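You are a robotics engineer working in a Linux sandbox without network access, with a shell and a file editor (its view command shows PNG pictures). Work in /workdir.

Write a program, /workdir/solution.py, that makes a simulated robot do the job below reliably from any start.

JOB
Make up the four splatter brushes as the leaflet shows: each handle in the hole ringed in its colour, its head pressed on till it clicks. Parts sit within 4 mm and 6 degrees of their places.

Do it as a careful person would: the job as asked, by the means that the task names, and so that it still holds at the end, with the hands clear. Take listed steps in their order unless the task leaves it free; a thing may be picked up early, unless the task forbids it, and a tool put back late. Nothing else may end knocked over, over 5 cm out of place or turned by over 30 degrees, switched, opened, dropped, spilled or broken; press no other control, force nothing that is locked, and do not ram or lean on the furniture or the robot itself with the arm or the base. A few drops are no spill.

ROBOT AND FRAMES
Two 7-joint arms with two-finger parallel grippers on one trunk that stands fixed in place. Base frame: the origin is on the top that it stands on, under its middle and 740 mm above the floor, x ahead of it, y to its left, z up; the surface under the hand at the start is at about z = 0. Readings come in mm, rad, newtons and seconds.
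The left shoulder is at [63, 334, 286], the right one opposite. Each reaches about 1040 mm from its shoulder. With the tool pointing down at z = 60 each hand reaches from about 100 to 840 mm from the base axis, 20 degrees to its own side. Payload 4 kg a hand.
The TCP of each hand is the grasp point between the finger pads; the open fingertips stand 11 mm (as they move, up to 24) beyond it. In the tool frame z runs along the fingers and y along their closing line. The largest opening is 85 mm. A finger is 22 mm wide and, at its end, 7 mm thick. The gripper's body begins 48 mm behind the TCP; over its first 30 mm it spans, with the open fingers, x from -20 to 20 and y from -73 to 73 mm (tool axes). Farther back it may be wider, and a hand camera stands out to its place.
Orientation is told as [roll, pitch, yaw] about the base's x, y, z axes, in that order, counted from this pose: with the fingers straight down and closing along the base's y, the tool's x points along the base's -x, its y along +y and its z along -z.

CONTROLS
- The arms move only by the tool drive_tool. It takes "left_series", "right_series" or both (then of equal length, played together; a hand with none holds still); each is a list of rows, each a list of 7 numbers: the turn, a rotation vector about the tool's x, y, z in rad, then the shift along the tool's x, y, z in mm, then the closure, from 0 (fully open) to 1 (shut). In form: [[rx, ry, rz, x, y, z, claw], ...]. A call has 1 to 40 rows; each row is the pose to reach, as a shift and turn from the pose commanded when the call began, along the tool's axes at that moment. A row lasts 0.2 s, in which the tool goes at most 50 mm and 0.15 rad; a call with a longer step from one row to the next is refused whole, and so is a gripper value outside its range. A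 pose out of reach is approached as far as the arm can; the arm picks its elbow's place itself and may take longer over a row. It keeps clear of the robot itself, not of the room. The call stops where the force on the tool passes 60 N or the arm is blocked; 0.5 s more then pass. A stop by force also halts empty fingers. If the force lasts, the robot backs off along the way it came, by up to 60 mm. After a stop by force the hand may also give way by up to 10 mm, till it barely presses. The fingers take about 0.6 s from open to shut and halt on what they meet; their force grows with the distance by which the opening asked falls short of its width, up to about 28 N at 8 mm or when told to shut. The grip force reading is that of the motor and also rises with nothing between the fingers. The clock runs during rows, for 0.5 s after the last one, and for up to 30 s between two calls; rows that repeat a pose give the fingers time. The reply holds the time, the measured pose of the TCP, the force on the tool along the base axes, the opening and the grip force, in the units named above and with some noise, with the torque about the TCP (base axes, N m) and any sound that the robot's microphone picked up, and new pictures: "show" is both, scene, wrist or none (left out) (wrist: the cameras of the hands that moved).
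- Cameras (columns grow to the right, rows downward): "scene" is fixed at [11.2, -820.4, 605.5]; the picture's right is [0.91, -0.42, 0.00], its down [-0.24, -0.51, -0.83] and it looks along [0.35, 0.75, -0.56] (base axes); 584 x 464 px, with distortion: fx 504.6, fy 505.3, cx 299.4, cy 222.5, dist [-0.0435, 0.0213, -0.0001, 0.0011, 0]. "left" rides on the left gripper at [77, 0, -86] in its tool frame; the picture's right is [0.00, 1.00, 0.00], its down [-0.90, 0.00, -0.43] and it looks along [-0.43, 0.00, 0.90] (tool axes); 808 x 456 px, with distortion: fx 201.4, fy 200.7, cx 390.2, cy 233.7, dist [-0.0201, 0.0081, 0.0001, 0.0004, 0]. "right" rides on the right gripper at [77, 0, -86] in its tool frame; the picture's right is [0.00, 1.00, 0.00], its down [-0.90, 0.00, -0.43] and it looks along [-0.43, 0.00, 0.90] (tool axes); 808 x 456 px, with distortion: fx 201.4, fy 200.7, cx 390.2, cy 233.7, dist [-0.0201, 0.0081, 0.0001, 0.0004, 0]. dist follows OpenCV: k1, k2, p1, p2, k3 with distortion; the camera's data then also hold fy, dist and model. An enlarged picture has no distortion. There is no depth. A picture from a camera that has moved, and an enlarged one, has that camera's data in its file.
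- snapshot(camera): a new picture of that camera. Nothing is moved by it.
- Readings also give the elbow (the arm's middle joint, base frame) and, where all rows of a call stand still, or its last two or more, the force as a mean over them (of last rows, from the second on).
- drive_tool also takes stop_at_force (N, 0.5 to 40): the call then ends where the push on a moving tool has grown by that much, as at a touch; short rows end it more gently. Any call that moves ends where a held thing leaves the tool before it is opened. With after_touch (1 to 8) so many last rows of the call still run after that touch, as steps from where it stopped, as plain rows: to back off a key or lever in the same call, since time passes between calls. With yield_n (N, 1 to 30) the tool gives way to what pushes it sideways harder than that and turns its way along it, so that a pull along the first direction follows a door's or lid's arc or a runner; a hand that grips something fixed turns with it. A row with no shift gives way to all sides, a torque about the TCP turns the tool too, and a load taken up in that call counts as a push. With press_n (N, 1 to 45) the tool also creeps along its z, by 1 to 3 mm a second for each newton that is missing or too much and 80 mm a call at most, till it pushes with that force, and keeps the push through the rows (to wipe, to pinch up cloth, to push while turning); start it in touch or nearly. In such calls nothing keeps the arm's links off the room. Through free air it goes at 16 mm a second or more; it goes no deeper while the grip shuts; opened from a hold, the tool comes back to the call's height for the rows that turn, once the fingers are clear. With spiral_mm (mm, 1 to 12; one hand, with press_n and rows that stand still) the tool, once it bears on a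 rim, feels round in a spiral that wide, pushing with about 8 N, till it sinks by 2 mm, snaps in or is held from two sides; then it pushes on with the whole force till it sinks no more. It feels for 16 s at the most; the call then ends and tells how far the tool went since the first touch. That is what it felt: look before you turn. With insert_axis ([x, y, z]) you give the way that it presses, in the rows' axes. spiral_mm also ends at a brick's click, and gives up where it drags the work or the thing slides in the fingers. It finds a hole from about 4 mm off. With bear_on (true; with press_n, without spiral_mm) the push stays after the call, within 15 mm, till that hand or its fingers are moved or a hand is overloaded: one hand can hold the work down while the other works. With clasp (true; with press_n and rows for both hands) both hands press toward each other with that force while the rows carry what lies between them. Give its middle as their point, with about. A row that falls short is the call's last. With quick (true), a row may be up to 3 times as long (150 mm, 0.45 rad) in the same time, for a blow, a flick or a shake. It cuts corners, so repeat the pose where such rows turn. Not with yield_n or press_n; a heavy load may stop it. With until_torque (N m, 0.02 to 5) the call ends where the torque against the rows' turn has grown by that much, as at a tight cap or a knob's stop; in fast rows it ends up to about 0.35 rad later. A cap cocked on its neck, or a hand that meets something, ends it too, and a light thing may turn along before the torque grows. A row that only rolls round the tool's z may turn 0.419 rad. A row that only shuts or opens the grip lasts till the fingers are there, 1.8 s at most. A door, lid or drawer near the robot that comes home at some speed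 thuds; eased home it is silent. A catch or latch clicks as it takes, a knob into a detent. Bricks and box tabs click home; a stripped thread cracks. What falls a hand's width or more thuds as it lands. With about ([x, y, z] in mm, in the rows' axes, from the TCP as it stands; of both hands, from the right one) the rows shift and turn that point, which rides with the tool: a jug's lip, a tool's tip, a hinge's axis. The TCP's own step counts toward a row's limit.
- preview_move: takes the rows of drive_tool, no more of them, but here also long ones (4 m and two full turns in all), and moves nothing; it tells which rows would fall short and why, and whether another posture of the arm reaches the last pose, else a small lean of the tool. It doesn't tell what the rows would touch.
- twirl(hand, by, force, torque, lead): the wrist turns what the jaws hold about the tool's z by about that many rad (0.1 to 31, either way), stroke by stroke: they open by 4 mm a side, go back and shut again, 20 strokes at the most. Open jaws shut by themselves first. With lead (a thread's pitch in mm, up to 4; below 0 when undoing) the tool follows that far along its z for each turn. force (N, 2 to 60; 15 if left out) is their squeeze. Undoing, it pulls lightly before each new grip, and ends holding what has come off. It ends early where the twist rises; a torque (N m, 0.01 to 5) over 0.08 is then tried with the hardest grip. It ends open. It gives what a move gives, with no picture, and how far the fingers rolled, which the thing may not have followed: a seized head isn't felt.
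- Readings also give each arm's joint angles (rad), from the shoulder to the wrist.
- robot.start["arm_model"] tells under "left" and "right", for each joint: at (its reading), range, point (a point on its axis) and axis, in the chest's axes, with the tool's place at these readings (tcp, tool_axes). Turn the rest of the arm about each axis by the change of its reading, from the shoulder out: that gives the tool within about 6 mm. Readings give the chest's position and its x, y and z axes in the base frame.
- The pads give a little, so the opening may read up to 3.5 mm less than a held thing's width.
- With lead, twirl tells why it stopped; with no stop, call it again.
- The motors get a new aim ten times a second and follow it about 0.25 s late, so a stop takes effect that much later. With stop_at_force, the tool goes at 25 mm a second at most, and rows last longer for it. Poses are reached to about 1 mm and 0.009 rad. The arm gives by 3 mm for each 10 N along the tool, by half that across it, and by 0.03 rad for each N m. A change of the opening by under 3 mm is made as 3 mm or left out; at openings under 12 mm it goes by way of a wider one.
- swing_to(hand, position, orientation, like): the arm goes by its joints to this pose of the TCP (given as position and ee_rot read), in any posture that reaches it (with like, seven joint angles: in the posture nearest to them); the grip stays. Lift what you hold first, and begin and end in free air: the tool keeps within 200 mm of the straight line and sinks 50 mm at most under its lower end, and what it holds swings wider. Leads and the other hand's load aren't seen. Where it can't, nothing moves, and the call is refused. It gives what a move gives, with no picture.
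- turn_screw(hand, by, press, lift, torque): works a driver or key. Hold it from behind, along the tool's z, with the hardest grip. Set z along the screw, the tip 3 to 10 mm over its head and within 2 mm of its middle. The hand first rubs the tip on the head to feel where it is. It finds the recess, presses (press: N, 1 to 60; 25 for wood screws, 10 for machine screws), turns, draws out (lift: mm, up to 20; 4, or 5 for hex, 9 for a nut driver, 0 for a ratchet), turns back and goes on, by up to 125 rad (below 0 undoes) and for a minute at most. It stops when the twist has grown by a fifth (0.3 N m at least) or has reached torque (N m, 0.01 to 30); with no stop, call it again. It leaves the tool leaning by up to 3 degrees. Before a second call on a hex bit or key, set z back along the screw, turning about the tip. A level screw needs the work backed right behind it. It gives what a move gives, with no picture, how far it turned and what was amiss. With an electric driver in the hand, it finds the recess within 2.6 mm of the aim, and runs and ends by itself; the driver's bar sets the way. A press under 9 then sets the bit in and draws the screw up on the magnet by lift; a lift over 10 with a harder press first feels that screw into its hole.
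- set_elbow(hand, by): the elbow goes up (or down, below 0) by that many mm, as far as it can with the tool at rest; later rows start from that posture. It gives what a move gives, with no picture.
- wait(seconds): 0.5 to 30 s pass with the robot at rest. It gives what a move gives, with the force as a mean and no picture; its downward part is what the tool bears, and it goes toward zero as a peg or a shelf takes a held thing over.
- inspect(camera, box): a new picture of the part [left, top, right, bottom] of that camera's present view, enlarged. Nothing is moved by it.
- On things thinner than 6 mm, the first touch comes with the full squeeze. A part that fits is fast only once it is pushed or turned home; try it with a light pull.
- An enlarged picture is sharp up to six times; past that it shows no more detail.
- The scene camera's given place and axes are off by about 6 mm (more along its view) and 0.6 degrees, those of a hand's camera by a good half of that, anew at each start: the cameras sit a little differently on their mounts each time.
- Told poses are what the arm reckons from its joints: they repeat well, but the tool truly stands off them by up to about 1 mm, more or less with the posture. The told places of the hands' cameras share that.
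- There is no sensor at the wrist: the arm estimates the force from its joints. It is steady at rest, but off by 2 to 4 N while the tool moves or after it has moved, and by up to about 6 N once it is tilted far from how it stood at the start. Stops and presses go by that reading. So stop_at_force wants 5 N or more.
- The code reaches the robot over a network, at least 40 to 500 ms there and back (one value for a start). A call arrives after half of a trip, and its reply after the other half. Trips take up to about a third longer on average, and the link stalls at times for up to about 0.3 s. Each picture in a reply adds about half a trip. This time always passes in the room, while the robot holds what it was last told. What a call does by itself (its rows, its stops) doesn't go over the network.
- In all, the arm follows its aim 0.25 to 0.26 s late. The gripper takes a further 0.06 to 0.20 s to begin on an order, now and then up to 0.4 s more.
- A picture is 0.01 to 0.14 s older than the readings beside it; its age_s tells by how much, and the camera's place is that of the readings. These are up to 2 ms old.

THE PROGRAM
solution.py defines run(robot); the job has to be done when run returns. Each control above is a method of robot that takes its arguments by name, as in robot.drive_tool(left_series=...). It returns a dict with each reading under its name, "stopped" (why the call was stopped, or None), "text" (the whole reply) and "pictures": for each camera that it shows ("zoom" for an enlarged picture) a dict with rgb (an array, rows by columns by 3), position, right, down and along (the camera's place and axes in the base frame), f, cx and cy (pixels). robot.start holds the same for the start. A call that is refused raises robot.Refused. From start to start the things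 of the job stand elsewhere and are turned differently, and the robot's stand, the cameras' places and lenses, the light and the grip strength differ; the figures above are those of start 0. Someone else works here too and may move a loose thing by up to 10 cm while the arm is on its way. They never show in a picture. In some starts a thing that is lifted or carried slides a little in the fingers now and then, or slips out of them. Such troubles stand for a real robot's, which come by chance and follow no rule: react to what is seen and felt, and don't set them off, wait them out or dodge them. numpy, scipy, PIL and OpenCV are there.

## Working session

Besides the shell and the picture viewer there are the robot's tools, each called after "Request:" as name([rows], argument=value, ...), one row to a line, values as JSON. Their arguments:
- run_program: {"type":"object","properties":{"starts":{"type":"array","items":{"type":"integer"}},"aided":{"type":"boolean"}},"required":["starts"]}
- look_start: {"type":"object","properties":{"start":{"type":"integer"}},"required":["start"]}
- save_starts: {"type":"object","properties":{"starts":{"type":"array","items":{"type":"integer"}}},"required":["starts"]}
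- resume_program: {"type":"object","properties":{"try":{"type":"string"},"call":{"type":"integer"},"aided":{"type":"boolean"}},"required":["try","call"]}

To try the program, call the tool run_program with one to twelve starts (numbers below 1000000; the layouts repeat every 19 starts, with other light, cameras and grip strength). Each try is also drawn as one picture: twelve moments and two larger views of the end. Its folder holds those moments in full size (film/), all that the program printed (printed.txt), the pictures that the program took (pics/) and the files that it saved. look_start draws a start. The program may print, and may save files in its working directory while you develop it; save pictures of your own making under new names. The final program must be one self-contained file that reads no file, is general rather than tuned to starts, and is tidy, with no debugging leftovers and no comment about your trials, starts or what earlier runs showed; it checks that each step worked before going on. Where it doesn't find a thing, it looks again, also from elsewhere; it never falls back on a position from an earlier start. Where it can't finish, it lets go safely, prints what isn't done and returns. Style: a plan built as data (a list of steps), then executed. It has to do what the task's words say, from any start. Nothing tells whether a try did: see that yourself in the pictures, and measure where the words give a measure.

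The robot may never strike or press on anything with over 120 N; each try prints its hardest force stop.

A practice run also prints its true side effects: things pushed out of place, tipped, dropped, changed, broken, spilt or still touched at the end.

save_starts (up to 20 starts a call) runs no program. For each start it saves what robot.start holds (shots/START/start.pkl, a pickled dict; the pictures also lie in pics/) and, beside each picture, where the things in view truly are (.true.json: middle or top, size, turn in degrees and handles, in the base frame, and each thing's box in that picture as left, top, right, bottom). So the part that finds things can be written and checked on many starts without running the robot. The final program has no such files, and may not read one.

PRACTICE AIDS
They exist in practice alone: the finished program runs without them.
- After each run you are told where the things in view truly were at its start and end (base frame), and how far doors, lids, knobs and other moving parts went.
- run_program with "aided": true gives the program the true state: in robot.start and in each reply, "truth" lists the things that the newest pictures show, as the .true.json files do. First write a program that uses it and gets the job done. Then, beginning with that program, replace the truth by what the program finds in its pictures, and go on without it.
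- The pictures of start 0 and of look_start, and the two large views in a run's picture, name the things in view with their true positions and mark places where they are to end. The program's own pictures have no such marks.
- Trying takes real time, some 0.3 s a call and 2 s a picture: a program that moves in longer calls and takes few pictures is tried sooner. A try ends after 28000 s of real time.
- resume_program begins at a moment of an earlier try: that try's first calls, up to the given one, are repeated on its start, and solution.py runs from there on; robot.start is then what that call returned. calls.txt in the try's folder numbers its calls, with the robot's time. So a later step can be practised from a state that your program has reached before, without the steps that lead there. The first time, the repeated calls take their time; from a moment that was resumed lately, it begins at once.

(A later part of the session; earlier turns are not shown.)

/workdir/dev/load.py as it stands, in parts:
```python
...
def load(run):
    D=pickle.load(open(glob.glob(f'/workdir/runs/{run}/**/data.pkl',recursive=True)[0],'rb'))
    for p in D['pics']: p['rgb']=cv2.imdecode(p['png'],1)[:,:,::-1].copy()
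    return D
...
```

```bash
cd /workdir && cat src/c_fit.py src/d_survey.py
```

```text
# ---------------------------------------------------------------- pictures and outline fitting

class View:
    """An undistorted picture with the pose of its camera (x right, y down, z along)."""

    def __init__(self, picture, camera, tool, screens):
        self.rgb = np.asarray(picture["rgb"], np.float32)
        self.f, self.centre = picture["f"], np.array([picture["cx"], picture["cy"]])
        self.camera, self.tool, self.screens = camera, tool, screens
        self._layers = None

    def project(self, points):
        c = self.camera.into(points)
        return self.f * c[..., :2] / np.maximum(c[..., 2:], 1.0) + self.centre

    def holds(self, pixels, margin=2):
        size = np.array(self.rgb.shape[1::-1])
        return ((pixels > margin) & (pixels < size - 1 - margin)).all(-1)

    def shows(self, points):
        hidden = [screen.hides(self.camera.p, points) for screen in self.screens]
        return self.holds(self.project(points), 5) & ~np.any(hidden, axis=0)

    def sample(self, image, pixels):
        return cv2.remap(image, pixels.astype(np.float32), None, cv2.INTER_LINEAR, borderMode=cv2.BORDER_REPLICATE)

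    @property
    def layers(self):
        """Log brightness, two colour ratios and the amount of fine texture."""
        if self._layers is None:
            r, g, b = np.moveaxis(np.log(self.rgb + 20), -1, 0)
            light = (r + g + b) / 3
            fine = cv2.GaussianBlur(light, (0, 0), 0.7) - cv2.GaussianBlur(light, (0, 0), 1.8)
            grain = np.log(cv2.GaussianBlur(np.abs(fine), (0, 0), 1.5) + 0.008)
            self._layers = np.dstack([light, 2.5 * (r - g), 1.5 * (b - g), 0.25 * grain])
        return self._layers


def edge_peaks(view, pixels, normals, reach, blur, smear, channels, keep=6):
    """Offsets (px) and clearness (0..1) of the best edges across each outline point."""
    steps = np.arange(-reach, reach + 1.0)
    tangents = normals[:, ::-1] * [1, -1]
    line = pixels[:, None] + normals[:, None] * steps[:, None]
    strip = np.mean([view.sample(view.layers, line + k * tangents[:, None])
                     for k in np.linspace(-smear, smear, 5)], axis=0)[..., :channels]
    slope = blur * np.linalg.norm(ndimage.gaussian_filter1d(strip, blur, axis=1, order=1, mode="nearest"), axis=2)
    clutter = ndimage.median_filter(slope, (1, int(6 * blur) * 2 + 1), mode="reflect")
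    clear = slope ** 2 / (slope ** 2 + (0.012 + 2 * clutter) ** 2)
    before, middle, after = slope[:, :-2], slope[:, 1:-1], slope[:, 2:]
    clear = clear[:, 1:-1] * ((middle > before) & (middle >= after))
    offset = steps[1:-1] + 0.5 * (after - before) / np.maximum(2 * middle - before - after, 1e-9)
    best = np.argsort(-clear, axis=1)[:, :keep]
    return np.clip(np.take_along_axis(offset, best, 1), -reach, reach), np.take_along_axis(clear, best, 1)


def edge_evidence(shape, pose, pivot, views, reach, spacing):
    """For each outline point: how it moves with the pose, and the edges near it (all in mm)."""
    rows = []
    for view in views:
        local, tangents = shape.outline(pose.into(view.camera.p), spacing)
        points = pose.out(local)
        pixels = view.project(points)
        way = view.project(points + 0.1 * tangents @ pose.R.T) - pixels
        scale = view.f / max(view.camera.into(pivot)[2], 20.0)
        good = view.shows(points) & (np.linalg.norm(way, axis=1) > 0.03 * scale)
        hair = local[:, 2] > shape.hair_from + 0.1
        for pick, blur, channels, weight in ((good & ~hair, 1.2, 3, 1.0), (good & hair, max(0.45 * scale, 1.3), 4, 0.7)):
            if not pick.any():
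                continue
            normals = unit(way[pick])[:, ::-1] * [1, -1]
            push = np.column_stack([((view.project(points[pick] + 0.1 * e) - pixels[pick]) * normals).sum(1)
                                    for e in np.eye(3)]) / (0.1 * scale)
            offset, clear = edge_peaks(view, pixels[pick], normals, int(reach * scale + 3 * blur) + 3,
                                       blur, 0.6 * scale, channels)
            rows.append((np.hstack([push, np.cross(points[pick] - pivot, push)]), offset / scale, clear,
                         np.full(pick.sum(), weight), np.full(pick.sum(), 0.5 * blur / scale)))
    return [np.concatenate(column) for column in zip(*rows)] if rows else None


def best_step(evidence, basis, offset, reach, rng):
    """Random search, in units of the prior's spread, for the step that lays the outline on most edges."""
    motion, edges, clear, weight, width = evidence
    motion = (motion @ basis).astype(np.float32)
    grid = np.arange(-reach, reach, 0.08)
    count = np.arange(len(motion))
    mean = np.zeros(basis.shape[1])
    cover = np.linalg.inv(motion.T @ motion / len(motion) / (0.45 * reach) ** 2 + np.eye(len(mean)))
    for blur in np.geomspace(0.2 * reach, 0.05 * reach, 6):
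        spread = np.hypot(width, blur)[:, None, None]
        table = (clear[..., None] * np.exp(-0.5 * ((grid - edges[..., None]) / spread) ** 2)).max(1)
        table[:, [0, -1]] = np.minimum(table[:, [0, -1]], table.mean())
        steps = np.vstack([mean, rng.multivariate_normal(mean, cover, 300)])
        cell = np.clip((steps.astype(np.float32) @ motion.T + reach) / 0.08 + 0.5, 0, len(grid) - 1).astype(int)
        gain = table[count, cell] @ weight / weight.sum() - 0.003 * ((steps + offset) ** 2).sum(1)
        elite = steps[np.argsort(-gain)[:20]]
        mean, cover = elite.mean(0), 0.75 * np.cov(elite.T).reshape(cover.shape) + 0.15 * cover
    return mean


def polish_step(evidence, basis, offset):
    """Weighted least squares on the nearest edges; returns the step and the share of the outline found."""
    motion, edges, clear, weight, width = evidence
    motion = motion @ basis
    step = np.zeros(basis.shape[1])
    for blur in (0.25, 0.2, 0.15, 0.12, 0.1, 0.1):
        spread = np.hypot(width, blur)
        near = clear * np.exp(-0.5 * ((edges - (motion @ step)[:, None]) / spread[:, None]) ** 2)
        target = np.take_along_axis(edges, near.argmax(1)[:, None], 1)[:, 0]
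        trust = 0.1 * weight * near.max(1) / spread ** 2
        step = np.linalg.solve(motion.T @ (motion * trust[:, None]) + np.eye(len(step)),
                               motion.T @ (trust * target) - offset)
    return step, float(near.max(1) @ weight / weight.sum())


def fit_outline(shape, pose, views, basis, pivot, reaches=(4.0, 2.0), spacing=1.2):
    """Move a pose within basis (columns: likely shifts and turns about pivot) till its outline fits."""
    rng = np.random.default_rng(0)
    anchor = pose.into(pivot)
    offset, score = np.zeros(basis.shape[1]), 0.0
    for reach in (*reaches, 0, 0):
        pivot = pose.out(anchor)
        evidence = edge_evidence(shape, pose, pivot, views, reach or 0.8, spacing * (1.6 if reach else 1))
        if evidence is None or len(evidence[0]) < 12:
            return pose, 0.0
        if reach:
            step = best_step(evidence, basis, offset, reach, rng)
        else:
            step, score = polish_step(evidence, basis, offset)
        offset = offset + step
        move = basis @ step
        spin = turn(move[3:])
        pose = Pose(pivot + move[:3] + spin @ (pose.p - pivot), spin @ pose.R)
    return pose, score


def freedoms(shifts=(), turns=()):
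    zero = np.zeros(3)
    return np.column_stack([np.r_[s, zero] for s in shifts] + [np.r_[zero, t] for t in turns])



def fit_level(shape, pose, views, spread, reaches, rise=0.3, spacing=1.5):
    """Fit a thing that stands level: it may shift, turn about the vertical and be a little higher or lower."""
    basis = freedoms(np.diag([spread, spread, rise]), [spread / 100 * UP])
    return fit_outline(shape, pose, views, basis, pose.p, reaches, spacing)


def ring_sightings(view, stand):
    """Where one view has the middle of each ring that it shows well, in the camera's frame."""
    stand, _ = fit_level(FIXTURES["stand"], stand, [view], 6.0, (12, 5), rise=3.0)
    for x in RINGS.values():
        ring, middle = Fixture((), ((x, 0, RING_TOP, RING_RADIUS),)), np.array([x, 0, RING_TOP])
        if view.shows(stand.out(ring.outline(None, 3.0)[0])).mean() > 0.9:
            pose, score = fit_outline(ring, stand, [view], freedoms(2 * np.eye(3)[:2]), stand.out(middle), (2.5,))
            if score > 0.35:
                yield view.tool, middle, view.camera.into(pose.out(middle))


def true_mount(views, mount, stand):
    """How the camera truly sits on the hand, from views of the stand's rings."""
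    sightings = [sighting for view in views for sighting in ring_sightings(view, stand)]

    def unpack(v):
        return mount @ Pose(3 * v[:3], turn(0.006 * v[3:6])), stand @ level(*(v[6:] * [30, 30, 0.3, 0.3]))

    def misses(v):
        camera, place = unpack(v)
        rays = [((tool @ camera).into(place.out(middle)), seen) for tool, middle, seen in sightings]
        return np.r_[np.ravel([(ray - seen * ray[2] / seen[2])[:2] for ray, seen in rays]) / 0.3, v]

    if len(sightings) < 2 * len(views):
        raise Trouble("the stand's rings are not in view")
    best = least_squares(misses, np.zeros(10), loss="soft_l1", f_scale=3.0)
    if np.percentile(np.abs(best.fun[:-10]), 85) > 4:
        raise Trouble("the views of the stand do not agree")
    return unpack(best.x)


# ---------------------------------------------------------------- finding things by their colours

def ramp(value, low, high):
    return np.clip((value - low) / (high - low), 0, 1)


def tints(rgb):
    """Log brightness, and red and blue against green."""
    r, g, b = np.moveaxis(np.log(rgb + 8), -1, 0)
    return np.stack([(r + g + b) / 3, r - g, b - g], -1)


def colours(tint):
    """How much each pixel looks like each material, from its tint against the green mat's."""
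    light, warm, cool = np.moveaxis(tint, -1, 0)
    red, blue = ramp(warm, 0.5, 0.8), ramp(cool - warm, 0.3, 0.6)
    yellow = ramp(-cool, 0.45, 0.65) * (1 - red)
    plain = (1 - red) * (1 - blue) * (1 - yellow)
    mat = 1 - ramp(np.hypot(warm, cool), 0.05, 0.1)
    return {"red": red, "blue": blue, "yellow": yellow, "mat": mat, "thing": 1 - mat,
            "black": plain * (1 - mat) * ramp(-light, 0.3, 0.55) * ramp(cool, -0.2, -0.08),
            "wood": plain * ramp(warm - cool, 0.3, 0.45),
            "metal": plain * ramp(0.65 * warm + 0.76 * cool, 0.035, 0.08) * ramp(light, -0.45, -0.15)}


def patch(colour, height, x, half, rim, weight=1.0):
    """Stamp rows (colour, height, x, half size, weight) for a rectangle that stands out from its rim."""
    outer = np.add(half, rim)
    share = np.prod(half) / (np.prod(outer) - np.prod(half))
    return [(colour, height, x, half, weight * (1 + share)), (colour, height, x, outer, -weight * (1 + share))]


def slab_stamp(half):
    """A wooden rectangle: the band inside its edge against the band outside."""
    return patch("wood", 8, 0, half, 10) + patch("wood", 8, 0, np.subtract(half, 12), 12, -0.7)


def handle_stamp(colour, height):
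    return patch(colour, height, 0, (47, 6), 12) + patch("metal", height, 53, (6, 3.5), 7, 0.25)


STAMPS = {
    "leaflet": [("metal", 5, 12, (12, 210), 1.0), ("thing", 5, -12, (12, 235), -1.0)],
    "stand": [row for colour, x in RINGS.items() for row in patch(colour, RING_TOP, x, (15, 15), 9, 0.25)],
    "rack": slab_stamp((80, 110)),
    "board": slab_stamp((75, 85)),
}


class Chart:
    """The colours in some views, laid flat on a grid over the table."""

    def __init__(self, views, xs, ys, mat=None):
        self.views, self.pitch = views, xs[1] - xs[0]
        self.grid = np.stack(np.meshgrid(xs, ys, [0.0], indexing="ij"), -1)[:, :, 0]
        self.tints = [tints(cv2.GaussianBlur(view.rgb, (0, 0), 0.7)) for view in views]
        self.mat = self.mat_tint() if mat is None else mat
        self.colours = [colours((tint - self.mat).astype(np.float32)) for tint in self.tints]
        self.shown = [np.ones(view.rgb.shape[:2], np.float32) for view in views]

    def mat_tint(self):
        samples = []
        for view, tint in zip(self.views, self.tints):
            pixels = view.project(self.grid)
            near = np.linalg.norm(self.grid - view.camera.p * [1, 1, 0], axis=-1) < 250
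            samples.append(view.sample(tint, pixels)[view.holds(pixels) & near])
        samples = np.vstack(samples)
        return np.median(samples[samples[:, 1] < np.median(samples[:, 1])], axis=0)

    def hide(self, blocks):
        """Leave out the pixels that show these blocks."""
        signs = np.array(list(itertools.product((-1, 1), repeat=3)))
        for (view, shown), block in itertools.product(zip(self.views, self.shown), blocks):
            corners = view.project(block.pose.out(signs * np.add(block.half, block.padding + 3)))
            cv2.fillConvexPoly(shown, cv2.convexHull(np.clip(corners, -2e4, 2e4).astype(np.int32)), 0)

    def layer(self, colour, height):
        points, total, weights = self.grid + height * UP, 0.0, 1e-6
        for view, found, shown in zip(self.views, self.colours, self.shown):
            pixels = view.project(points)
            steep = unit(view.camera.p - points)[..., 2] ** 8
            weight = view.holds(pixels) * view.sample(shown, pixels) * steep
            total, weights = total + weight * view.sample(found[colour], pixels), weights + weight
        return (total / weights).astype(np.float32)

    def match(self, stamp, yaws):
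        """The best pose of a stamp on the chart and how well it fits."""
        layers = {row[:2]: self.layer(*row[:2]) for row in stamp}
        reach = int(max(np.hypot(abs(row[2]) + row[3][0], row[3][1]) for row in stamp) / self.pitch) + 1
        x, y = np.mgrid[-reach:reach + 1, -reach:reach + 1] * self.pitch
        best = (-np.inf, None)
        for yaw in yaws:
            u, v = x * np.cos(yaw) + y * np.sin(yaw), y * np.cos(yaw) - x * np.sin(yaw)
            kernels = dict.fromkeys(layers, 0.0)
            for colour, height, middle, half, weight in stamp:
                inside = ramp(np.minimum(half[0] - np.abs(u - middle), half[1] - np.abs(v)) / self.pitch, -0.5, 0.5)
                kernels[colour, height] += weight * inside / inside.sum()
            fit = sum(cv2.filter2D(layers[key], -1, kernels[key], borderType=cv2.BORDER_CONSTANT) for key in layers)
            cell = np.unravel_index(fit.argmax(), fit.shape)
            best = max(best, (float(fit[cell]), level(*self.grid[cell], yaw)), key=lambda found: found[0])
        return best[::-1]

    def find(self, stamp, low, high):
        pose, _ = self.match(stamp, np.arange(low, high, 0.13))
        return self.match(stamp, yaw_of(pose) + np.linspace(-0.075, 0.075, 7))

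    def shine(self, height):
        """Where there is a spot of metal of a ferrule's size."""
        metal, size = self.layer("metal", height), 1 / self.pitch
        core = cv2.GaussianBlur(metal, (0, 0), 6 * size)
        return core - 1.6 * cv2.GaussianBlur(metal, (0, 0), 25 * size)

    def ferrules(self):
        shine = self.shine(13.0)
        peaks = (shine == ndimage.maximum_filter(shine, int(22 / self.pitch) | 1)) & (shine > 0.1)
        return [(point + 13.0 * UP, float(value)) for value, point in
                sorted(zip(shine[peaks], self.grid[peaks]), key=lambda peak: -peak[0])]


def lying(part, point, anchor, yaw, dip=0.0, roll=0.0):
    axis = np.cos(dip) * heading(yaw) - np.sin(dip) * UP
    return Pose(point - anchor * axis, axes_from(axis, heading(yaw + np.pi / 2)) @ turn(roll * UP))


def fit_part(part, pose, views, spread, swing, reaches, spacing=1.2):
    """Fit a head or handle that is free to shift and turn in every way."""
    turns = [swing * pose.R[:, 0], swing * pose.R[:, 1]] + [1.5 * swing * pose.axis] * part.bladed
    return fit_outline(part, pose, views, freedoms(spread * np.eye(3), turns), pose.along(0.45 * part.length), reaches, spacing)


def best_of(fits):
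    return max(fits, key=lambda fit: fit[1])


def shaken_fit(part, pose, views):
    """A close fit, started afresh from poses round about so that it does not rest on a wrong edge."""
    best = fit_part(part, pose, views, 2.0, 0.08, (3,))
    rolls = [level(0, 0, 0, roll) for roll in np.arange(1, 8) * np.pi / 8] * part.bladed
    tips = [Pose(25 * (UP - turn(way) @ UP), turn(way)) for way in 0.09 * np.vstack([np.eye(3)[:2], -np.eye(3)[:2]])]
    for shakes in (rolls, [level(0, 0, 2.5, 0), level(0, 0, -2.5, 0)] + tips, [level(0, 0, 0, 0)]):
        best = best_of([best] + [fit_part(part, best[0] @ shake, views, 1.0, 0.07, (2,)) for shake in shakes])
    return best


def best_fit(part, guesses, views):
    fits = sorted((fit_part(part, guess, views, 4.0, 0.17, (7, 3), 2.5) for guess in guesses), key=lambda fit: -fit[1])
    pose, _ = best_of(fit_part(part, pose, views, 2.0, 0.08, (3,)) for pose, _ in fits[:3])
    return shaken_fit(part, pose, views)


def tint_along(pose, views, low, high):
    points = pose.along(np.linspace(low, high, 12)[:, None])
    return np.median([tints(view.sample(cv2.blur(view.rgb, (9, 9)), view.project(points)[None]))[0] for view in views], axis=(0, 1))
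```

```bash
cd /workdir && cat src/e_arm.py src/f_cell.py
```

```text
# ---------------------------------------------------------------- the arms

CAMERA = Pose(np.array([77.0, 0.0, -86.0]), turn([0, -0.4445, 0]) @ turn(np.pi / 2 * UP))
PAD_HALF, PAD_BACK, PAD_TIP, PAD_THICK = 11.0, -13.6, 23.9, 6.7
FULL_OPENING = 85.0
JOINT_WEIGHTS = np.array([1.5, 1.5, 1, 1, 0.7, 0.8, 0.4])


def hand_balls(opening):
    """Balls (x, y, z, radius in the tool frame) that cover the hand behind its finger pads."""
    y = opening / 2
    side = [(8, y + 12, -18, 13), (-8, y + 12, -18, 13), (8, y + 28, -36, 13), (-8, y + 28, -36, 13),
            (0, y / 4 + 51, -63, 16), (0, 22, -72, 25), (-40, 8, -93, 15), (-40, 8, -112, 15), (62, 25, -151, 25)]
    middle = [(0, 0, -105, 40), (0, 0, -145, 43), (0, 0, -190, 45), (0, 0, -235, 48), (0, 0, -280, 50),
              (83, 0, -98, 22), (58, 0, -112, 15)]
    return np.array(side + [(x, -y, z, r) for x, y, z, r in side] + middle, float)


def finger_blocks(opening):
    """What the fingers hide from the hand's own camera."""
    y = opening / 2
    parts = ((y + 3.3, 5, (11, 3.3, 19)), (y + 10, -5, (7.5, 4, 22)), (y + 24, -42, (20, 22, 29)))
    return [box((0, side * out, z), half, 0.7) for out, z, half in parts for side in (-1, 1)]


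def finger_points(shut, opening):
    """Points on the fingers, on their way from an opening to the width at which they shut."""
    inner, outer = shut / 2, opening / 2 + PAD_THICK
    across, out = np.linspace(-PAD_HALF, PAD_HALF, 7), np.linspace(inner, outer, 5)
    side = [(x, y, PAD_TIP) for x in across for y in out]
    side += [(x, y, z) for x in (-PAD_HALF, PAD_HALF) for y in out[::2] for z in (20, 16, 11, 5, -3, -12)]
    side += [(x, outer + 6.5, z) for x in (-7.5, 0, 7.5) for z in (17, 10, 0)]
    return np.vstack([side, np.array(side) * [1, -1, 1]])


class Chain:
    """Kinematics of one arm, for many postures at once."""

    def __init__(self, start, hand):
        model = start["arm_model"][hand]
        chest = Pose(np.array(start["chest position"]), np.array(start["chest axes"]).T)
        self.home, (self.low, self.high) = np.array(model["at"]), np.array(model["range"]).T
        self.points, self.axes = chest.out(model["point"]), unit(np.array(model["axis"]) @ chest.R.T)
        self.tool = chest @ Pose(np.array(model["tcp"]), Rotation.from_matrix(model["tool_axes"]).inv().as_matrix())
        self.skews = np.array([np.cross(np.eye(3), axis) for axis in self.axes])

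    def forward(self, postures):
        """Tool places and axes, and the points and axes of the joints."""
        change = np.atleast_2d(postures) - self.home
        R, t = np.tile(np.eye(3), (len(change), 1, 1)), np.zeros((len(change), 3))
        points, axes = np.empty((2, len(change), 7, 3))
        for j, skew in enumerate(self.skews):
            points[:, j], axes[:, j] = R @ self.points[j] + t, R @ self.axes[j]
            angle = change[:, j, None, None]
            R = R @ (np.eye(3) + np.sin(angle) * skew + (1 - np.cos(angle)) * (skew @ skew))
            t = points[:, j] - R @ self.points[j]
        return R @ self.tool.p + t, R @ self.tool.R, points, axes

    def solve(self, goal, seeds, rounds=40):
        """Postures near the seeds that give the goal, and which of them do."""
        postures = np.array(seeds, float)
        for _ in range(rounds):
            p, R, points, axes = self.forward(postures)
            error = np.hstack([(goal.p - p) / 300, turn_between(R, goal.R)])
            if np.abs(error).max() < 1e-4:
                break
            effect = np.concatenate([cross(axes, p[:, None] - points) / 300, axes], 2)
            damped = effect.transpose(0, 2, 1) @ effect + 0.002 * np.eye(6)
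            step = (effect @ np.linalg.solve(damped, error[..., None]))[..., 0]
            step /= np.maximum(1, 2 * np.abs(step).max(1, keepdims=True))
            postures = np.clip(postures + step, self.low + 0.12, self.high - 0.12)
        return postures, np.abs(error).max(1) < 1e-3

    def room(self, postures, blocks, balls):
        """How far each posture keeps the arm, and the balls that ride on the tool, from everything."""
        p, R, points, _ = self.forward(postures)
        shoulder, elbow, wrist = points[:, 1, None], points[:, 3, None], points[:, 5, None]
        upper = shoulder + (elbow - shoulder) * np.array([0.4, 0.6, 0.8, 1.0])[:, None]
        lower = elbow + (wrist - elbow) * np.array([0.2, 0.4, 0.6, 0.8, 1.0])[:, None]
        hand = p[:, None] + balls[:, :3] @ R.transpose(0, 2, 1)
        column = rod(self.points[0] * [1, 1, 0], self.points[0] + 120 * UP, 54)
        outside = clearance(blocks + [column], np.concatenate([upper, lower, hand], 1), np.r_[[62] * 9, balls[:, 3]])
        inside = np.linalg.norm(hand[:, :, None] - upper[:, None], axis=-1) - balls[:, 3, None] - 60
        return np.minimum(outside, inside.min((1, 2)))


class Arm:
    """One arm with its hand and camera."""

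    def __init__(self, robot, hand):
        self.robot, self.hand = robot, hand
        self.side = 1 if hand == "left" else -1
        self.chain = Chain(robot.start, hand)
        self.lens = robot.start["pictures"][hand]
        self.reply = robot.start
        self.mount, self.calibrated = CAMERA, False
        self.opening = FULL_OPENING
        self.rng = np.random.default_rng(0)

    def read(self, name):
        return np.array(self.reply[f"{self.hand}_{name}"], float)

    @property
    def pose(self):
        return Pose(self.read("position"), Rotation.from_euler("xyz", self.read("ee_rot")).as_matrix() @ TOOL_DOWN)

    @property
    def posture(self):
        return self.read("joint angles")

    def blocks(self):
        """This arm as an obstacle to the other."""
        points, tool = self.chain.forward(self.posture)[2][0], self.pose
        joints = [points[0] * [1, 1, 0], points[1], points[3], points[5], tool.along(-100)]
        return [rod(a, b, 62) for a, b in zip(joints, joints[1:])] + [box((25, 0, -80), (70, 65, 95), 15).at(tool)]

    def balls(self, load=()):
        fingers = [(0, side * (self.opening / 2 + 5), z, 12.5) for side in (-1, 1) for z in (0, 14)]
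        return np.vstack([hand_balls(self.opening), *fingers, *load])

    def drive(self, rows, **options):
        rows = [[*map(float, row), float(1 - self.opening / FULL_OPENING)] for row in rows]
        self.reply = self.robot.drive_tool(**{f"{self.hand}_series": rows}, **options)
        return self.reply["stopped"]

    def slide(self, goal, step=15.0, **options):
        """Go straight to a pose; tells why the arm stopped short, if it did."""
        here = self.pose
        move = np.r_[here.R.T @ turn_between(here.R, goal.R), here.into(goal.p)]
        count = int(np.clip(np.ceil(max(np.linalg.norm(move[3:]) / step, np.linalg.norm(move[:3]) / 0.1)), 1, 40))
        return self.drive(move * np.arange(1, count + 1)[:, None] / count, **options)

    def settle(self, goal):
        """Take up the last fraction of a millimetre."""
        for _ in range(3):
            here = self.pose
            if np.linalg.norm(goal.p - here.p) < 0.35 and np.linalg.norm(turn_between(here.R, goal.R)) < 0.005:
                return
            if self.slide(goal, step=4.0, stop_at_force=15):
                raise Trouble("the hand met something")

    def grip(self, opening):
        self.opening = float(np.clip(opening, 0, FULL_OPENING))
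        self.drive(np.zeros((3, 6)))
        return float(self.read("grip_width"))

    def reach(self, poses, blocks, balls, start=None, margin=6.0, spare=0.15):
        """The cheapest posture at the first pose from which the arm can follow the rest, and its cost."""
        chain, start = self.chain, self.posture if start is None else start
        if max(np.linalg.norm(pose.along(-309) - chain.points[1]) for pose in poses) > 725:
            return None, np.inf
        seeds = np.vstack([start, start + self.rng.normal(0, 0.6, (20, 7)), self.rng.uniform(chain.low, chain.high, (70, 7))])
        first, good = chain.solve(poses[0], seeds)
        first = now = first[good]
        cost = 0.5 * (np.abs(first - start) * JOINT_WEIGHTS).sum(1)
        for pose in poses:
            if not len(first):
                break
            now, good = chain.solve(pose, now, 12)
            slack, room = np.minimum(now - chain.low, chain.high - now), chain.room(now, blocks, balls)
            elbow = chain.forward(now)[2][:, 3, 2]
            cost = cost + (8 * np.maximum(0.45 - slack, 0).sum(1) + np.maximum(600 - elbow, 0) / 70
                           + 5 * np.maximum(0.45 - now[:, 3], 0) + np.maximum(25 - room, 0) / 12) / len(poses)
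            good &= (room > margin) & (slack.min(1) > spare)
            first, now, cost = first[good], now[good], cost[good]
        return (first[cost.argmin()], cost.min()) if len(first) else (None, np.inf)

    def route(self, goal, blocks, balls):
        """Postures to pass through so that the swing to a posture stays in free air."""
        chain, ends = self.chain, np.array([self.posture, goal])
        tight, tools = chain.room(ends, blocks, balls) - 3, chain.forward(ends)[0]

        def free(a, b):
            path = np.linspace(a, b, int(np.abs(b - a).max() / 0.05) + 2)
            gone = np.linalg.norm(chain.forward(path)[0][:, None] - tools, axis=2)
            return (chain.room(path, blocks, balls) > np.minimum((tight + 0.2 * gone).min(1), 25)).all()

        if free(*ends):
            return [goal]
        share = np.clip(self.rng.uniform(-0.3, 1.3, (500, 1)), 0, 1)
        stops = ends[0] + share * (goal - ends[0]) + self.rng.uniform(0.1, 0.9, (500, 1)) * self.rng.normal(0, 1, (500, 7))
        stops = np.clip(stops, chain.low + 0.15, chain.high - 0.15)
        stops = np.vstack([ends, stops[chain.room(stops, blocks, balls) > 35]])
        costs = 0.3 + np.linalg.norm((stops[:, None] - stops) * JOINT_WEIGHTS, axis=2) ** 1.5
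        tried = {}
        for _ in range(400):
            before = dijkstra(costs, indices=1, return_predecessors=True)[1]
            way = [0]
            while way[-1] > 1 or len(way) == 1:
                way.append(before[way[-1]])
            if way[-1] < 0:
                break
            for a, b in zip(way, way[1:]):
                tried[a, b] = tried.get((a, b)) or free(stops[a], stops[b])
                if not tried[a, b]:
                    costs[a, b] = costs[b, a] = np.inf
                    break
            else:
                for k in range(len(way) - 2, 0, -1):
                    if free(stops[way[k - 1]], stops[way[k + 1]]):
                        del way[k]
                return list(stops[way[1:]])
        raise Trouble("no free way for the arm")

    def swing(self, goal):
        """Go to a posture by the joints, in pieces that keep close to the way that was checked."""
        start = self.posture
        p, R, _, _ = self.chain.forward(np.linspace(start, goal, 9))
        if np.linalg.norm(p - np.linspace(p[0], p[-1], 9), axis=1).max() > 45:
            self.swing((start + goal) / 2)
            self.swing(goal)
            return
        angles = Rotation.from_matrix(R[-1] @ TOOL_DOWN).as_euler("xyz")
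        try:
            self.reply = self.robot.swing_to(hand=self.hand, position=p[-1].tolist(),
                                             orientation=angles.tolist(), like=goal.tolist())
        except self.robot.Refused as refusal:
            raise Trouble(f"the swing was refused: {refusal}") from refusal
        if self.reply["stopped"]:
            raise Trouble(f"the swing was stopped: {self.reply['stopped']}")

    def zoom(self, frame):
        picture = self.robot.inspect(camera=self.hand, box=[int(edge) for edge in frame])["pictures"]["zoom"]
        tool = self.pose
        return View(picture, tool @ self.mount, tool, [block.at(tool) for block in finger_blocks(self.read("grip_width"))])

    def look(self, point, span):
        """An enlarged picture that shows at least span mm about a point."""
        size = np.array(self.lens["rgb"].shape[1::-1])
        seen = (self.pose @ self.mount).into(point)
        half = size / size[1] * np.clip(self.lens["f"] * span / seen[2], size[1] / 6, size[1] - 2) / 2
        middle = np.clip(self.lens["f"] * seen[:2] / seen[2] + [self.lens["cx"], self.lens["cy"]], half, size - half)
        return self.zoom([*(middle - half), *(middle + half)])


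# ---------------------------------------------------------------- the workplace

TABLE = box((400, 0, -50), (3000, 3000, 50))
TRUNK = (rod((0, 0, 0), (0, 0, 75), 62), box((-110, 0, 400), (75, 110, 400)))
UNSEEN = box((500, 0, 0), (380, 700, 280))
PARKING = ((260, 640, 420), (360, 560, 420), (140, 700, 440))
LOOKOUTS = ((350, 230, 400), (350, -230, 400))


def down_at(point, yaw=0.0, roll=0.0):
    return Pose(np.array(point, float), turn([roll, 0, 0]) @ turn(yaw * UP) @ TOOL_DOWN)


class Cell:
    """The two arms, what is known of the things, and safe ways to move among them."""

    def __init__(self, robot):
        self.robot = robot
        self.arms = {hand: Arm(robot, hand) for hand in ("left", "right")}
        self.places = {}
        scene_camera = robot.start["pictures"].get("scene")
        self.fixed = [TABLE, *TRUNK] + ([box(scene_camera["position"], (0, 0, 0), 50)] if scene_camera else [])

    def other(self, arm):
        return self.arms["left" if arm.hand == "right" else "right"]

    def things(self, without=()):
        blocks = [block for name, pose in self.places.items() if name not in without
                  for block in SHAPES[name].blocks(pose)]
        return self.fixed + blocks + [WALL.at(self.places["leaflet"]) if "leaflet" in self.places else UNSEEN]

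    def obstacles(self, arm, without=()):
        return self.things(without) + self.other(arm).blocks()

    def travel(self, arm, posture, without=(), load=()):
        for stop in arm.route(posture, self.obstacles(arm, without), arm.balls(load)):
            arm.swing(stop)

    def go(self, arm, choices, without=(), load=()):
        """Swing to the start of the first of these runs of poses that the arm can follow, and return that run."""
        for poses in choices:
            posture, _ = arm.reach(poses, self.obstacles(arm, without), arm.balls(load))
            if posture is not None:
                self.travel(arm, posture, without, load)
                return poses
        raise Trouble(f"the {arm.hand} hand cannot get there")

    def park(self, arm):
        spots = [np.array(spot) * [1, arm.side, 1] for spot in PARKING]
        if min(np.linalg.norm(arm.pose.p - spot) for spot in spots) > 20:
            self.go(arm, [[down_at(spot, arm.side * 1.0)] for spot in spots])

    def views(self, arm, point, span, rolls=(-2.1, 0.0, 2.1), height=85.0):
        """Close pictures of a point from several sides, got by rolling the wrist above it."""
        swept = [(x, y, z, r) for angle in np.arange(0, 6.2, 0.52) for far, z, r in ((83, -98, 27), (55, -60, 25), (48, 10, 15))
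                 for x, y, _ in [far * heading(angle)]]
        away = unit((point - arm.chain.points[1]) * [1, 1, 0])
        leans = [np.zeros(3), 0.3 * away, -0.3 * away, 0.3 * heading(np.pi), 0.55 * away, -0.55 * away]
        choices = sorted(itertools.product(leans, (0, 50, 110)), key=lambda c: 200 * np.linalg.norm(c[0]) + c[1])
        for lean, more in choices:
            R = turn(cross(UP, lean)) @ down_at(point, np.arctan2(-arm.pose.R[1, 0], -arm.pose.R[0, 0])).R
            pose = Pose(point - (height + more) * R[:, 2], R)
            posture, cost = arm.reach([pose], self.obstacles(arm), arm.balls(swept), margin=15.0, spare=0.25)
            if posture is not None:
                break
        else:
            raise Trouble(f"the {arm.hand} hand cannot look there")
        views = []
        for roll in sorted(rolls, reverse=bool(arm.posture[6] > 0)):
            self.travel(arm, np.r_[posture[:6], roll])
            views.append(arm.look(point, span))
        return views
```

```bash
cd /workdir && cat dev/build.sh dev/dbg.py dev/collect.py dev/common.py dev/mock.py dev/t13.py dev/t8.py
```

```text
#!/bin/bash
# usage: build.sh [extra files appended]
cd /workdir && cat src/*.py "$@" > solution.py && python -c "import ast;ast.parse(open('solution.py').read())" && wc -l solution.py

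import pickle, time
np.set_printoptions(precision=2, suppress=True, linewidth=170)
TRUE = {"brush stand": "stand", "handle board": "rack", "brush head board": "board", "brush leaflet": "leaflet"}
def short(name): return TRUE.get(name, name.split()[0])
def truths(reply, into):
    for t in reply.get("truth", []): into[short(t["name"])] = t
def true_pose(n, t):
    c, y = np.array(t["centre"], float), np.radians(t["yaw"])
    if n == "leaflet": return level(*(c * [1, 1, 0] - 96.5 * heading(y + np.pi / 2)), y + np.pi / 2)
    if n in FIXTURES: return level(c[0], c[1], 0, y)
    if n in RINGS:
        a = heading(y + np.pi / 2); return Pose(c - 53.5 * a, axes_from(a, UP))
    return Pose(c - 28 * UP * 0.5, np.eye(3))
def packed(v, tag, hand):
    return dict(tag=tag, hand=hand, png=cv2.imencode(".png", v.rgb.astype("u1")[:, :, ::-1])[1], f=v.f, cx=v.centre[0], cy=v.centre[1],
                tool=(v.tool.p, v.tool.R), camera=(v.camera.p, v.camera.R))

class Spy:
    def __init__(s, robot, verbose=False):
        s._r = robot; s.T = {}; s.verbose = verbose; s.start = robot.start; s.Refused = robot.Refused; s.n = 0; s.t = 0; truths(robot.start, s.T)
    def __getattr__(s, name):
        f = getattr(s._r, name)
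        def call(**k):
            r = f(**k); s.n += 1; s.t = r.get("t", s.t); truths(r, s.T); s.last = r
            if name == "swing_to" and (s.verbose or np.abs(np.array(r[k["hand"] + "_joint angles"]) - k["like"]).max() > 0.3 or np.linalg.norm(np.array(r[k["hand"] + "_position"]) - k["position"]) > 3):
                h = k["hand"]; print("  swing", s.n, s.t, h, "dp", np.array(r[h + "_position"]) - k["position"], "dq %.2f" % np.abs(np.array(r[h + "_joint angles"]) - k["like"]).max(), np.array(k["like"]))
            return r
        return call

def run(robot):
    robot = Spy(robot); cell = Cell(robot); T = robot.T; D = {"pics": [], "truth": T}
    L, Rr = cell.arms["left"], cell.arms["right"]
    def keep(vs, tag, arm):
        for v in vs: D["pics"].append(packed(v, tag, arm.hand))
    try:
        for arm in (L, Rr):
            arm.slide(arm.pose.shifted(UP * max(0, 380 - arm.pose.p[2])), 40)
        for arm in (L, Rr):
            cell.park(cell.other(arm))
            for spot in LOOKOUTS:
                cell.go(arm, [[down_at(spot, 0, -arm.side * r)] for r in (0, 0.3, 0.5)])
                cx = arm.lens["cx"]
                keep([arm.zoom([cx - 235, 0, cx + 235, 265])], "survey", arm)
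            cell.places = {n: true_pose(n, t) for n, t in T.items() if n in SHAPES}
            s = cell.places["stand"].p + 52 * UP
            keep(cell.views(arm, s, 250, height=75), "cal", arm)
            keep(cell.views(arm, s, 250, rolls=(-1.0, 1.2), height=200), "cal", arm)
            print(arm.hand, "cal done", arm.reply["t"], time.process_time())
            for n in (("black", "yellow") if arm is L else HEADS):
                keep(cell.views(arm, np.array(T[n]["centre"], float), 130 if arm is L else 85), n, arm)
        print("done", Rr.reply["t"], time.process_time())
    except Trouble as e:
        print("TROUBLE", e)
    pickle.dump(D, open("data.pkl", "wb"))
import sys,glob,time; sys.path.insert(0,'/workdir/dev')
from load import *; from mont import mont
exec(''.join(open(f).read() for f in sorted(glob.glob('/workdir/src/*.py'))))
np.set_printoptions(precision=2,suppress=True,linewidth=170)
def rot_of(rpy): return Rotation.from_euler('xyz',rpy).as_matrix()@TOOL_DOWN
def told(p):
    tool=Pose(np.array(p['tcp']),rot_of(p['rpy']))
    return View(p,Pose(np.array(p['position']),Rotation.from_matrix(np.array([p['right'],p['down'],p['along']]).T).as_matrix()),tool)
def draw(view,shape,pose,col=(0,0,255),crop=None,im=None,usable=None):
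    if im is None: im=view.rgb[:,:,::-1].astype('u1').copy()
    loc,_=shape.outline(pose.into(view.camera.p),1.0); P=pose.out(loc)
    P=P[view.shows(P)]
    for u in view.project(P): cv2.circle(im,(int(u[0]*16+.5),int(u[1]*16+.5)),14,col,-1,cv2.LINE_AA,4)
    if crop:
        c=view.project(pose.along(shape.length/2)); im=cv2.getRectSubPix(im,(crop,crop),(float(int(c[0])),float(int(c[1]))))
    return im
def load2(run):
    D=load(run)
    for p in D['pics']: p['view']=View(p,Pose(*p['camera']),Pose(*p['tool']),[b.at(Pose(*p['tool'])) for b in finger_blocks(p.get('w',85))])
    return D
def bgr(v): return v.rgb[:,:,::-1].astype('u1').copy()
RUNS2=sorted([f.split('/')[-1] for f in glob.glob('/workdir/runs/01[456]_start*')],key=lambda r:int(r.split('start')[1]))
exec(open('/workdir/dev/dbg.py').read())
import gc
def loadc(r):
    gc.collect()
    D=load2(r); C={}
    for k in (0,1): C.update(pickle.load(open(f'/workdir/dev/cal{k}.pk','rb')))
    for p in D['pics']: p['view'].camera=p['view'].tool@Pose(*C[r,p['hand']][:2])
    D['mat']={h:Chart([p['view'] for p in D['pics'] if p['tag']=='survey' and p['hand']==h],np.arange(70,660,3.),np.arange(-620,560,3.)).mat for h in('left','right')}
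    D['V']=lambda tag,hand=None:[p['view'] for p in D['pics'] if p['tag']==tag and hand in(None,p['hand'])]
    return D
from common import *
import json
exec(open('/workdir/dev/dbg.py').read())
def truth_of(s):
    T={}
    for f in glob.glob(f'/workdir/shots/{s}/pics/*.true.json'):
        for t in json.load(open(f))['things']: T[t['name']]=t
    return list(T.values())
class Mock:
    class Refused(Exception): pass
    def __init__(s,n):
        s.start=pickle.load(open(f'/workdir/shots/{n}/start.pkl','rb')); s.start['truth']=truth_of(n); s.r=dict(s.start); s.ch={h:Chain(s.start,h) for h in('left','right')}; s.dist=0; s.n=0
    def put(s,h,q):
        s.dist+=np.abs(q-s.r[h+'_joint angles']).max(); s.n+=1
        p,R,_,_=s.ch[h].forward(q); s.r=dict(s.r); s.r[h+'_position']=p[0]; s.r[h+'_ee_rot']=Rotation.from_matrix(R[0]@TOOL_DOWN).as_euler('xyz'); s.r[h+'_joint angles']=q; return s.r
    def swing_to(s,hand,position,orientation,like): return s.put(hand,np.array(like))
    def drive_tool(s,**k):
        for h in ('left','right'):
            if h+'_series' in k:
                q=np.array(s.r[h+'_joint angles'])[None]; p,R,_,_=s.ch[h].forward(q); P=Pose(p[0],R[0])
                for row in k[h+'_series']: q,ok=s.ch[h].solve(P@Pose(np.array(row[3:6]),turn(row[:3])),q)
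                if not ok[0]: print('   (short)')
                s.put(h,q[0])
        return s.r
    def inspect(s,camera,box): return {'pictures':{'zoom':dict(rgb=np.zeros((8,8,3)),f=1,cx=0,cy=0)}}
exec(open("/workdir/dev/common.py").read())
out={}
for r in RUNS2[int(sys.argv[1])::2]:
    D=loadc(r); T=D['truth']
    for n in HEADS:
        V=D['V'](n); c=np.array(T[n]['centre'],float); t0=time.time()
        C=Chart(V,c[0]+np.arange(-45,45,1.5),c[1]+np.arange(-45,45,1.5),D['mat']['right'])
        best=max(((C.shine(h)[20:40,20:40].max(),h) for h in (9,17,33,61)))
        s=C.shine(best[1])[15:45,15:45]; P=C.grid[15:45,15:45][np.unravel_index(s.argmax(),s.shape)]+best[1]*UP
        F={m:best_fit(sh,[lying(sh,P,16,y,.15) for y in np.arange(12)*np.pi/6],V) for m,sh in HEADS.items()}
        p,sc=F[n]; out[r,n]=(p.p,p.R,sc)
        print(r[9:],n,np.array([f[1] for f in F.values()]),'OK ' if max(F,key=lambda m:F[m][1])==n else 'BAD','%.2f'%(sc-max(F[m][1] for m in F if m!=n)),'dc',p.into(c)-[0,0,HEADS[n].length/2],'dtilt %.1f'%(np.degrees(np.arccos(p.axis[2]))-T[n]['tilt']),'roll %d'%np.degrees(np.arcsin(abs(p.R[2,0]))) if HEADS[n].bladed else '',flush=True)
pickle.dump(out,open(f'heads{sys.argv[1]}.pk','wb'))
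from common import *
wrap=lambda a,m:(a+m/2)%m-m/2
for r in RUNS2[int(sys.argv[1])::2]:
  D=load2(r); T=D['truth']
  for h in ('left','right'):
    V=[p['view'] for p in D['pics'] if p['tag']=='survey' and p['hand']==h]; t0=time.time()
    C=Chart(V,np.arange(70,660,3.),np.arange(-620,560,3.)); out=f'{r[9:]:2} {h[0]}'
    C.hide([rod((60,y,0),(60,y,250),48) for y in (-330,330)])
    for n,(lo,hi,m) in dict(leaflet=(-.6,.6,360),stand=(0,6.28,360),rack=(0,3.14,180),board=(0,3.14,180)).items():
        if n=='stand':
            F=C.ferrules(); good=[]; bad=[]
        p,s=C.find(STAMPS[n],lo,hi); t=true_pose(n,T[n]); C.hide(SHAPES[n].blocks(p))
        e=t.into(p.p)
        if n=='rack': s2=C0=0
        if np.linalg.norm(e)>12 or s<.4: out+=' | %s %.2f %3d %3d %2d'%(n[:2],s,e[0],e[1],wrap(np.degrees(yaw_of(p)-yaw_of(t)),m))
        else: out+=' %.2f'%s
    st=true_pose('stand',T['stand'])
    for P,s in F:
        d=min(np.linalg.norm((P-T[k]['centre'])[:2]) for k in HEADS)
        if d<28: good.append(round(s,2))
        else: bad.append((round(s,2),'stand' if abs(st.into(P)[1])<70 and abs(st.into(P)[0])<140 else 'rack' if np.linalg.norm(P-T['rack']['centre'])<130 else tuple(P[:2].astype(int).tolist())))
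    print(out,'|',min(good),len(good),bad[:3],flush=True)
```

View /workdir/start0/pics/000_scene.png

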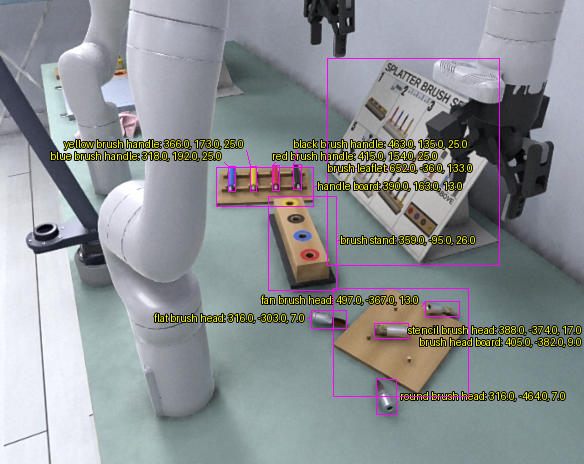

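```bash
cd /workdir && cat dev/load.py dev/mont.py dev/t5.py dev/t11.py; ls old view runs | head -120; python - <<'E'
import json
for t in json.load(open('/workdir/shots/0/pics/000_scene.true.json'))['things']: print(t)
E
```

```text
import pickle,glob,cv2,numpy as np
def load(run):
    D=pickle.load(open(glob.glob(f'/workdir/runs/{run}/**/data.pkl',recursive=True)[0],'rb'))
    for p in D['pics']: p['rgb']=cv2.imdecode(p['png'],1)[:,:,::-1].copy()
    return D
RUNS=['004_start0','004_start1']+[f'005_start{i}' for i in [2,3,5,9,10,12,13,14,15,16,17]]
def ortho(p,c,half,mm=.5,z=12):
    n=int(2*half/mm); g=(np.arange(n)-n/2)*mm
    X=c[0]-g[:,None]+0*g[None]; Y=c[1]-g[None]+0*g[:,None]
    P=np.stack([X,Y,0*X+z],-1)-p['position']
    w=P@p['along']; u=p['f']*(P@p['right'])/w+p['cx']; v=p['f']*(P@p['down'])/w+p['cy']
    return cv2.remap(p['rgb'],u.astype('f4'),v.astype('f4'),cv2.INTER_LINEAR)
import sys,cv2,numpy as np
def mont(files,cols,w,out,label=True):
    ims=[]
    for f in files:
        im=cv2.imread(f) if isinstance(f,str) else f
        s=w/im.shape[1]; im=cv2.resize(im,None,fx=s,fy=s,interpolation=cv2.INTER_CUBIC if s>1 else cv2.INTER_AREA)
        if label and isinstance(f,str): cv2.putText(im,f.split('/')[-1],(3,14),0,.5,(0,255,255),1)
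        ims.append(im)
    h=max(i.shape[0] for i in ims)
    rows=(len(ims)+cols-1)//cols
    M=np.zeros((rows*h,cols*w,3),np.uint8)
    for k,i in enumerate(ims): M[k//cols*h:k//cols*h+i.shape[0],k%cols*w:k%cols*w+min(w,i.shape[1])]=i[:,:w]
    cv2.imwrite(out,M)
if __name__=='__main__': mont(sys.argv[4:],int(sys.argv[2]),int(sys.argv[3]),sys.argv[1])
from mock import *
exec(open('/workdir/dev/collect.py').read().replace('Spy(robot, True)','Spy(robot)').replace('"data.pkl"','"/tmp/x.pkl"'))
for n in range(19):
    m=Mock(n); t=time.time()
    try: run(m)
    except KeyError as e: print('key',e)
    print(n,m.n,'%.1f %.1fs'%(m.dist,time.time()-t))
exec(open("/workdir/dev/common.py").read())
H={}
for k in (0,1): H.update(pickle.load(open(f'heads{k}.pk','rb')))
ims=[]
for a in sys.argv[1:]:
    s,n=a.split(':'); r=RUNS2[int(s)]; D=loadc(r); p=Pose(*H[r,n][:2])
    for v in D['V'](n): ims.append(draw(v,HEADS[n],p,crop=360))
mont(ims,6,300,'/workdir/view/m.png')
old:
a_head.py
b_shapes.py
c_fit.py

runs:
002_start4
003_start4
004_start0
004_start1
005_start10
005_start12
005_start13
005_start14
005_start15
005_start16
005_start17
005_start2
005_start3
005_start5
005_start9
006_start4
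007_start4
008_start4
009_start18
009_start4
009_start6
009_start7
010_start4
012_start0
012_start10
013_start0
014_start0
014_start1
014_start3
015_start10
015_start2
015_start4
015_start5
015_start6
015_start7
015_start8
015_start9
016_start11
016_start12
016_start13
016_start14
016_start15
016_start16
016_start17
016_start18

view:
a.png
b.png
c.png
m.png
sc0.png
sc1.png
sc2.png
{'name': 'brush stand', 'centre': [359.0, -95.0, 26.0], 'size': [240.0, 84.0, 52.0], 'yaw': 77.0, 'tilt': 0, 'foot_top_z': [0.0, 52.0], 'box': [268, 196, 336, 290]}
{'name': 'red brush handle', 'centre': [415.0, 154.0, 25.0], 'size': [14.0, 14.0, 107.0], 'yaw': 158.0, 'tilt': 90, 'foot_top_z': [17.0, 33.0], 'box': [272, 165, 279, 190]}
{'name': 'blue brush handle', 'centre': [318.0, 192.0, 25.0], 'size': [14.0, 14.0, 107.0], 'yaw': 158.0, 'tilt': 90, 'foot_top_z': [17.0, 33.0], 'box': [228, 166, 235, 191]}
{'name': 'black brush handle', 'centre': [463.0, 135.0, 25.0], 'size': [14.0, 14.0, 107.0], 'yaw': 158.0, 'tilt': 90, 'foot_top_z': [17.0, 33.0], 'box': [293, 164, 301, 189]}
{'name': 'yellow brush handle', 'centre': [366.0, 173.0, 25.0], 'size': [14.0, 14.0, 107.0], 'yaw': 158.0, 'tilt': 90, 'foot_top_z': [17.0, 33.0], 'box': [250, 166, 256, 191]}
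{'name': 'flat brush head', 'centre': [316.0, -303.0, 7.0], 'size': [19.0, 18.0, 56.0], 'yaw': -123.0, 'tilt': 99, 'foot_top_z': [-8.0, 22.0], 'box': [311, 310, 346, 328]}
{'name': 'stencil brush head', 'centre': [388.0, -374.0, 17.0], 'size': [18.0, 18.0, 52.0], 'yaw': 150.0, 'tilt': 91, 'foot_top_z': [8.0, 27.0], 'box': [374, 323, 408, 338]}
{'name': 'fan brush head', 'centre': [497.0, -367.0, 13.0], 'size': [35.0, 18.0, 56.0], 'yaw': 83.0, 'tilt': 111, 'foot_top_z': [-10.0, 35.0], 'box': [425, 301, 459, 316]}
{'name': 'round brush head', 'centre': [316.0, -464.0, 7.0], 'size': [18.0, 18.0, 59.0], 'yaw': 139.0, 'tilt': 98, 'foot_top_z': [-8.0, 22.0], 'box': [376, 379, 396, 414]}
{'name': 'brush head board', 'centre': [405.0, -382.0, 9.0], 'size': [150.0, 170.0, 17.0], 'yaw': -64.0, 'tilt': 0, 'foot_top_z': [0.0, 17.0], 'box': [333, 288, 468, 396]}
{'name': 'brush leaflet', 'centre': [652.0, -36.0, 133.0], 'size': [420.0, 193.0, 265.0], 'yaw': -93.0, 'tilt': 0, 'foot_top_z': [0.0, 265.0], 'box': [327, 58, 499, 265]}
{'name': 'handle board', 'centre': [390.0, 163.0, 13.0], 'size': [160.0, 220.0, 25.0], 'yaw': -112.0, 'tilt': 0, 'foot_top_z': [0.0, 25.0], 'box': [216, 167, 313, 206]}
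```

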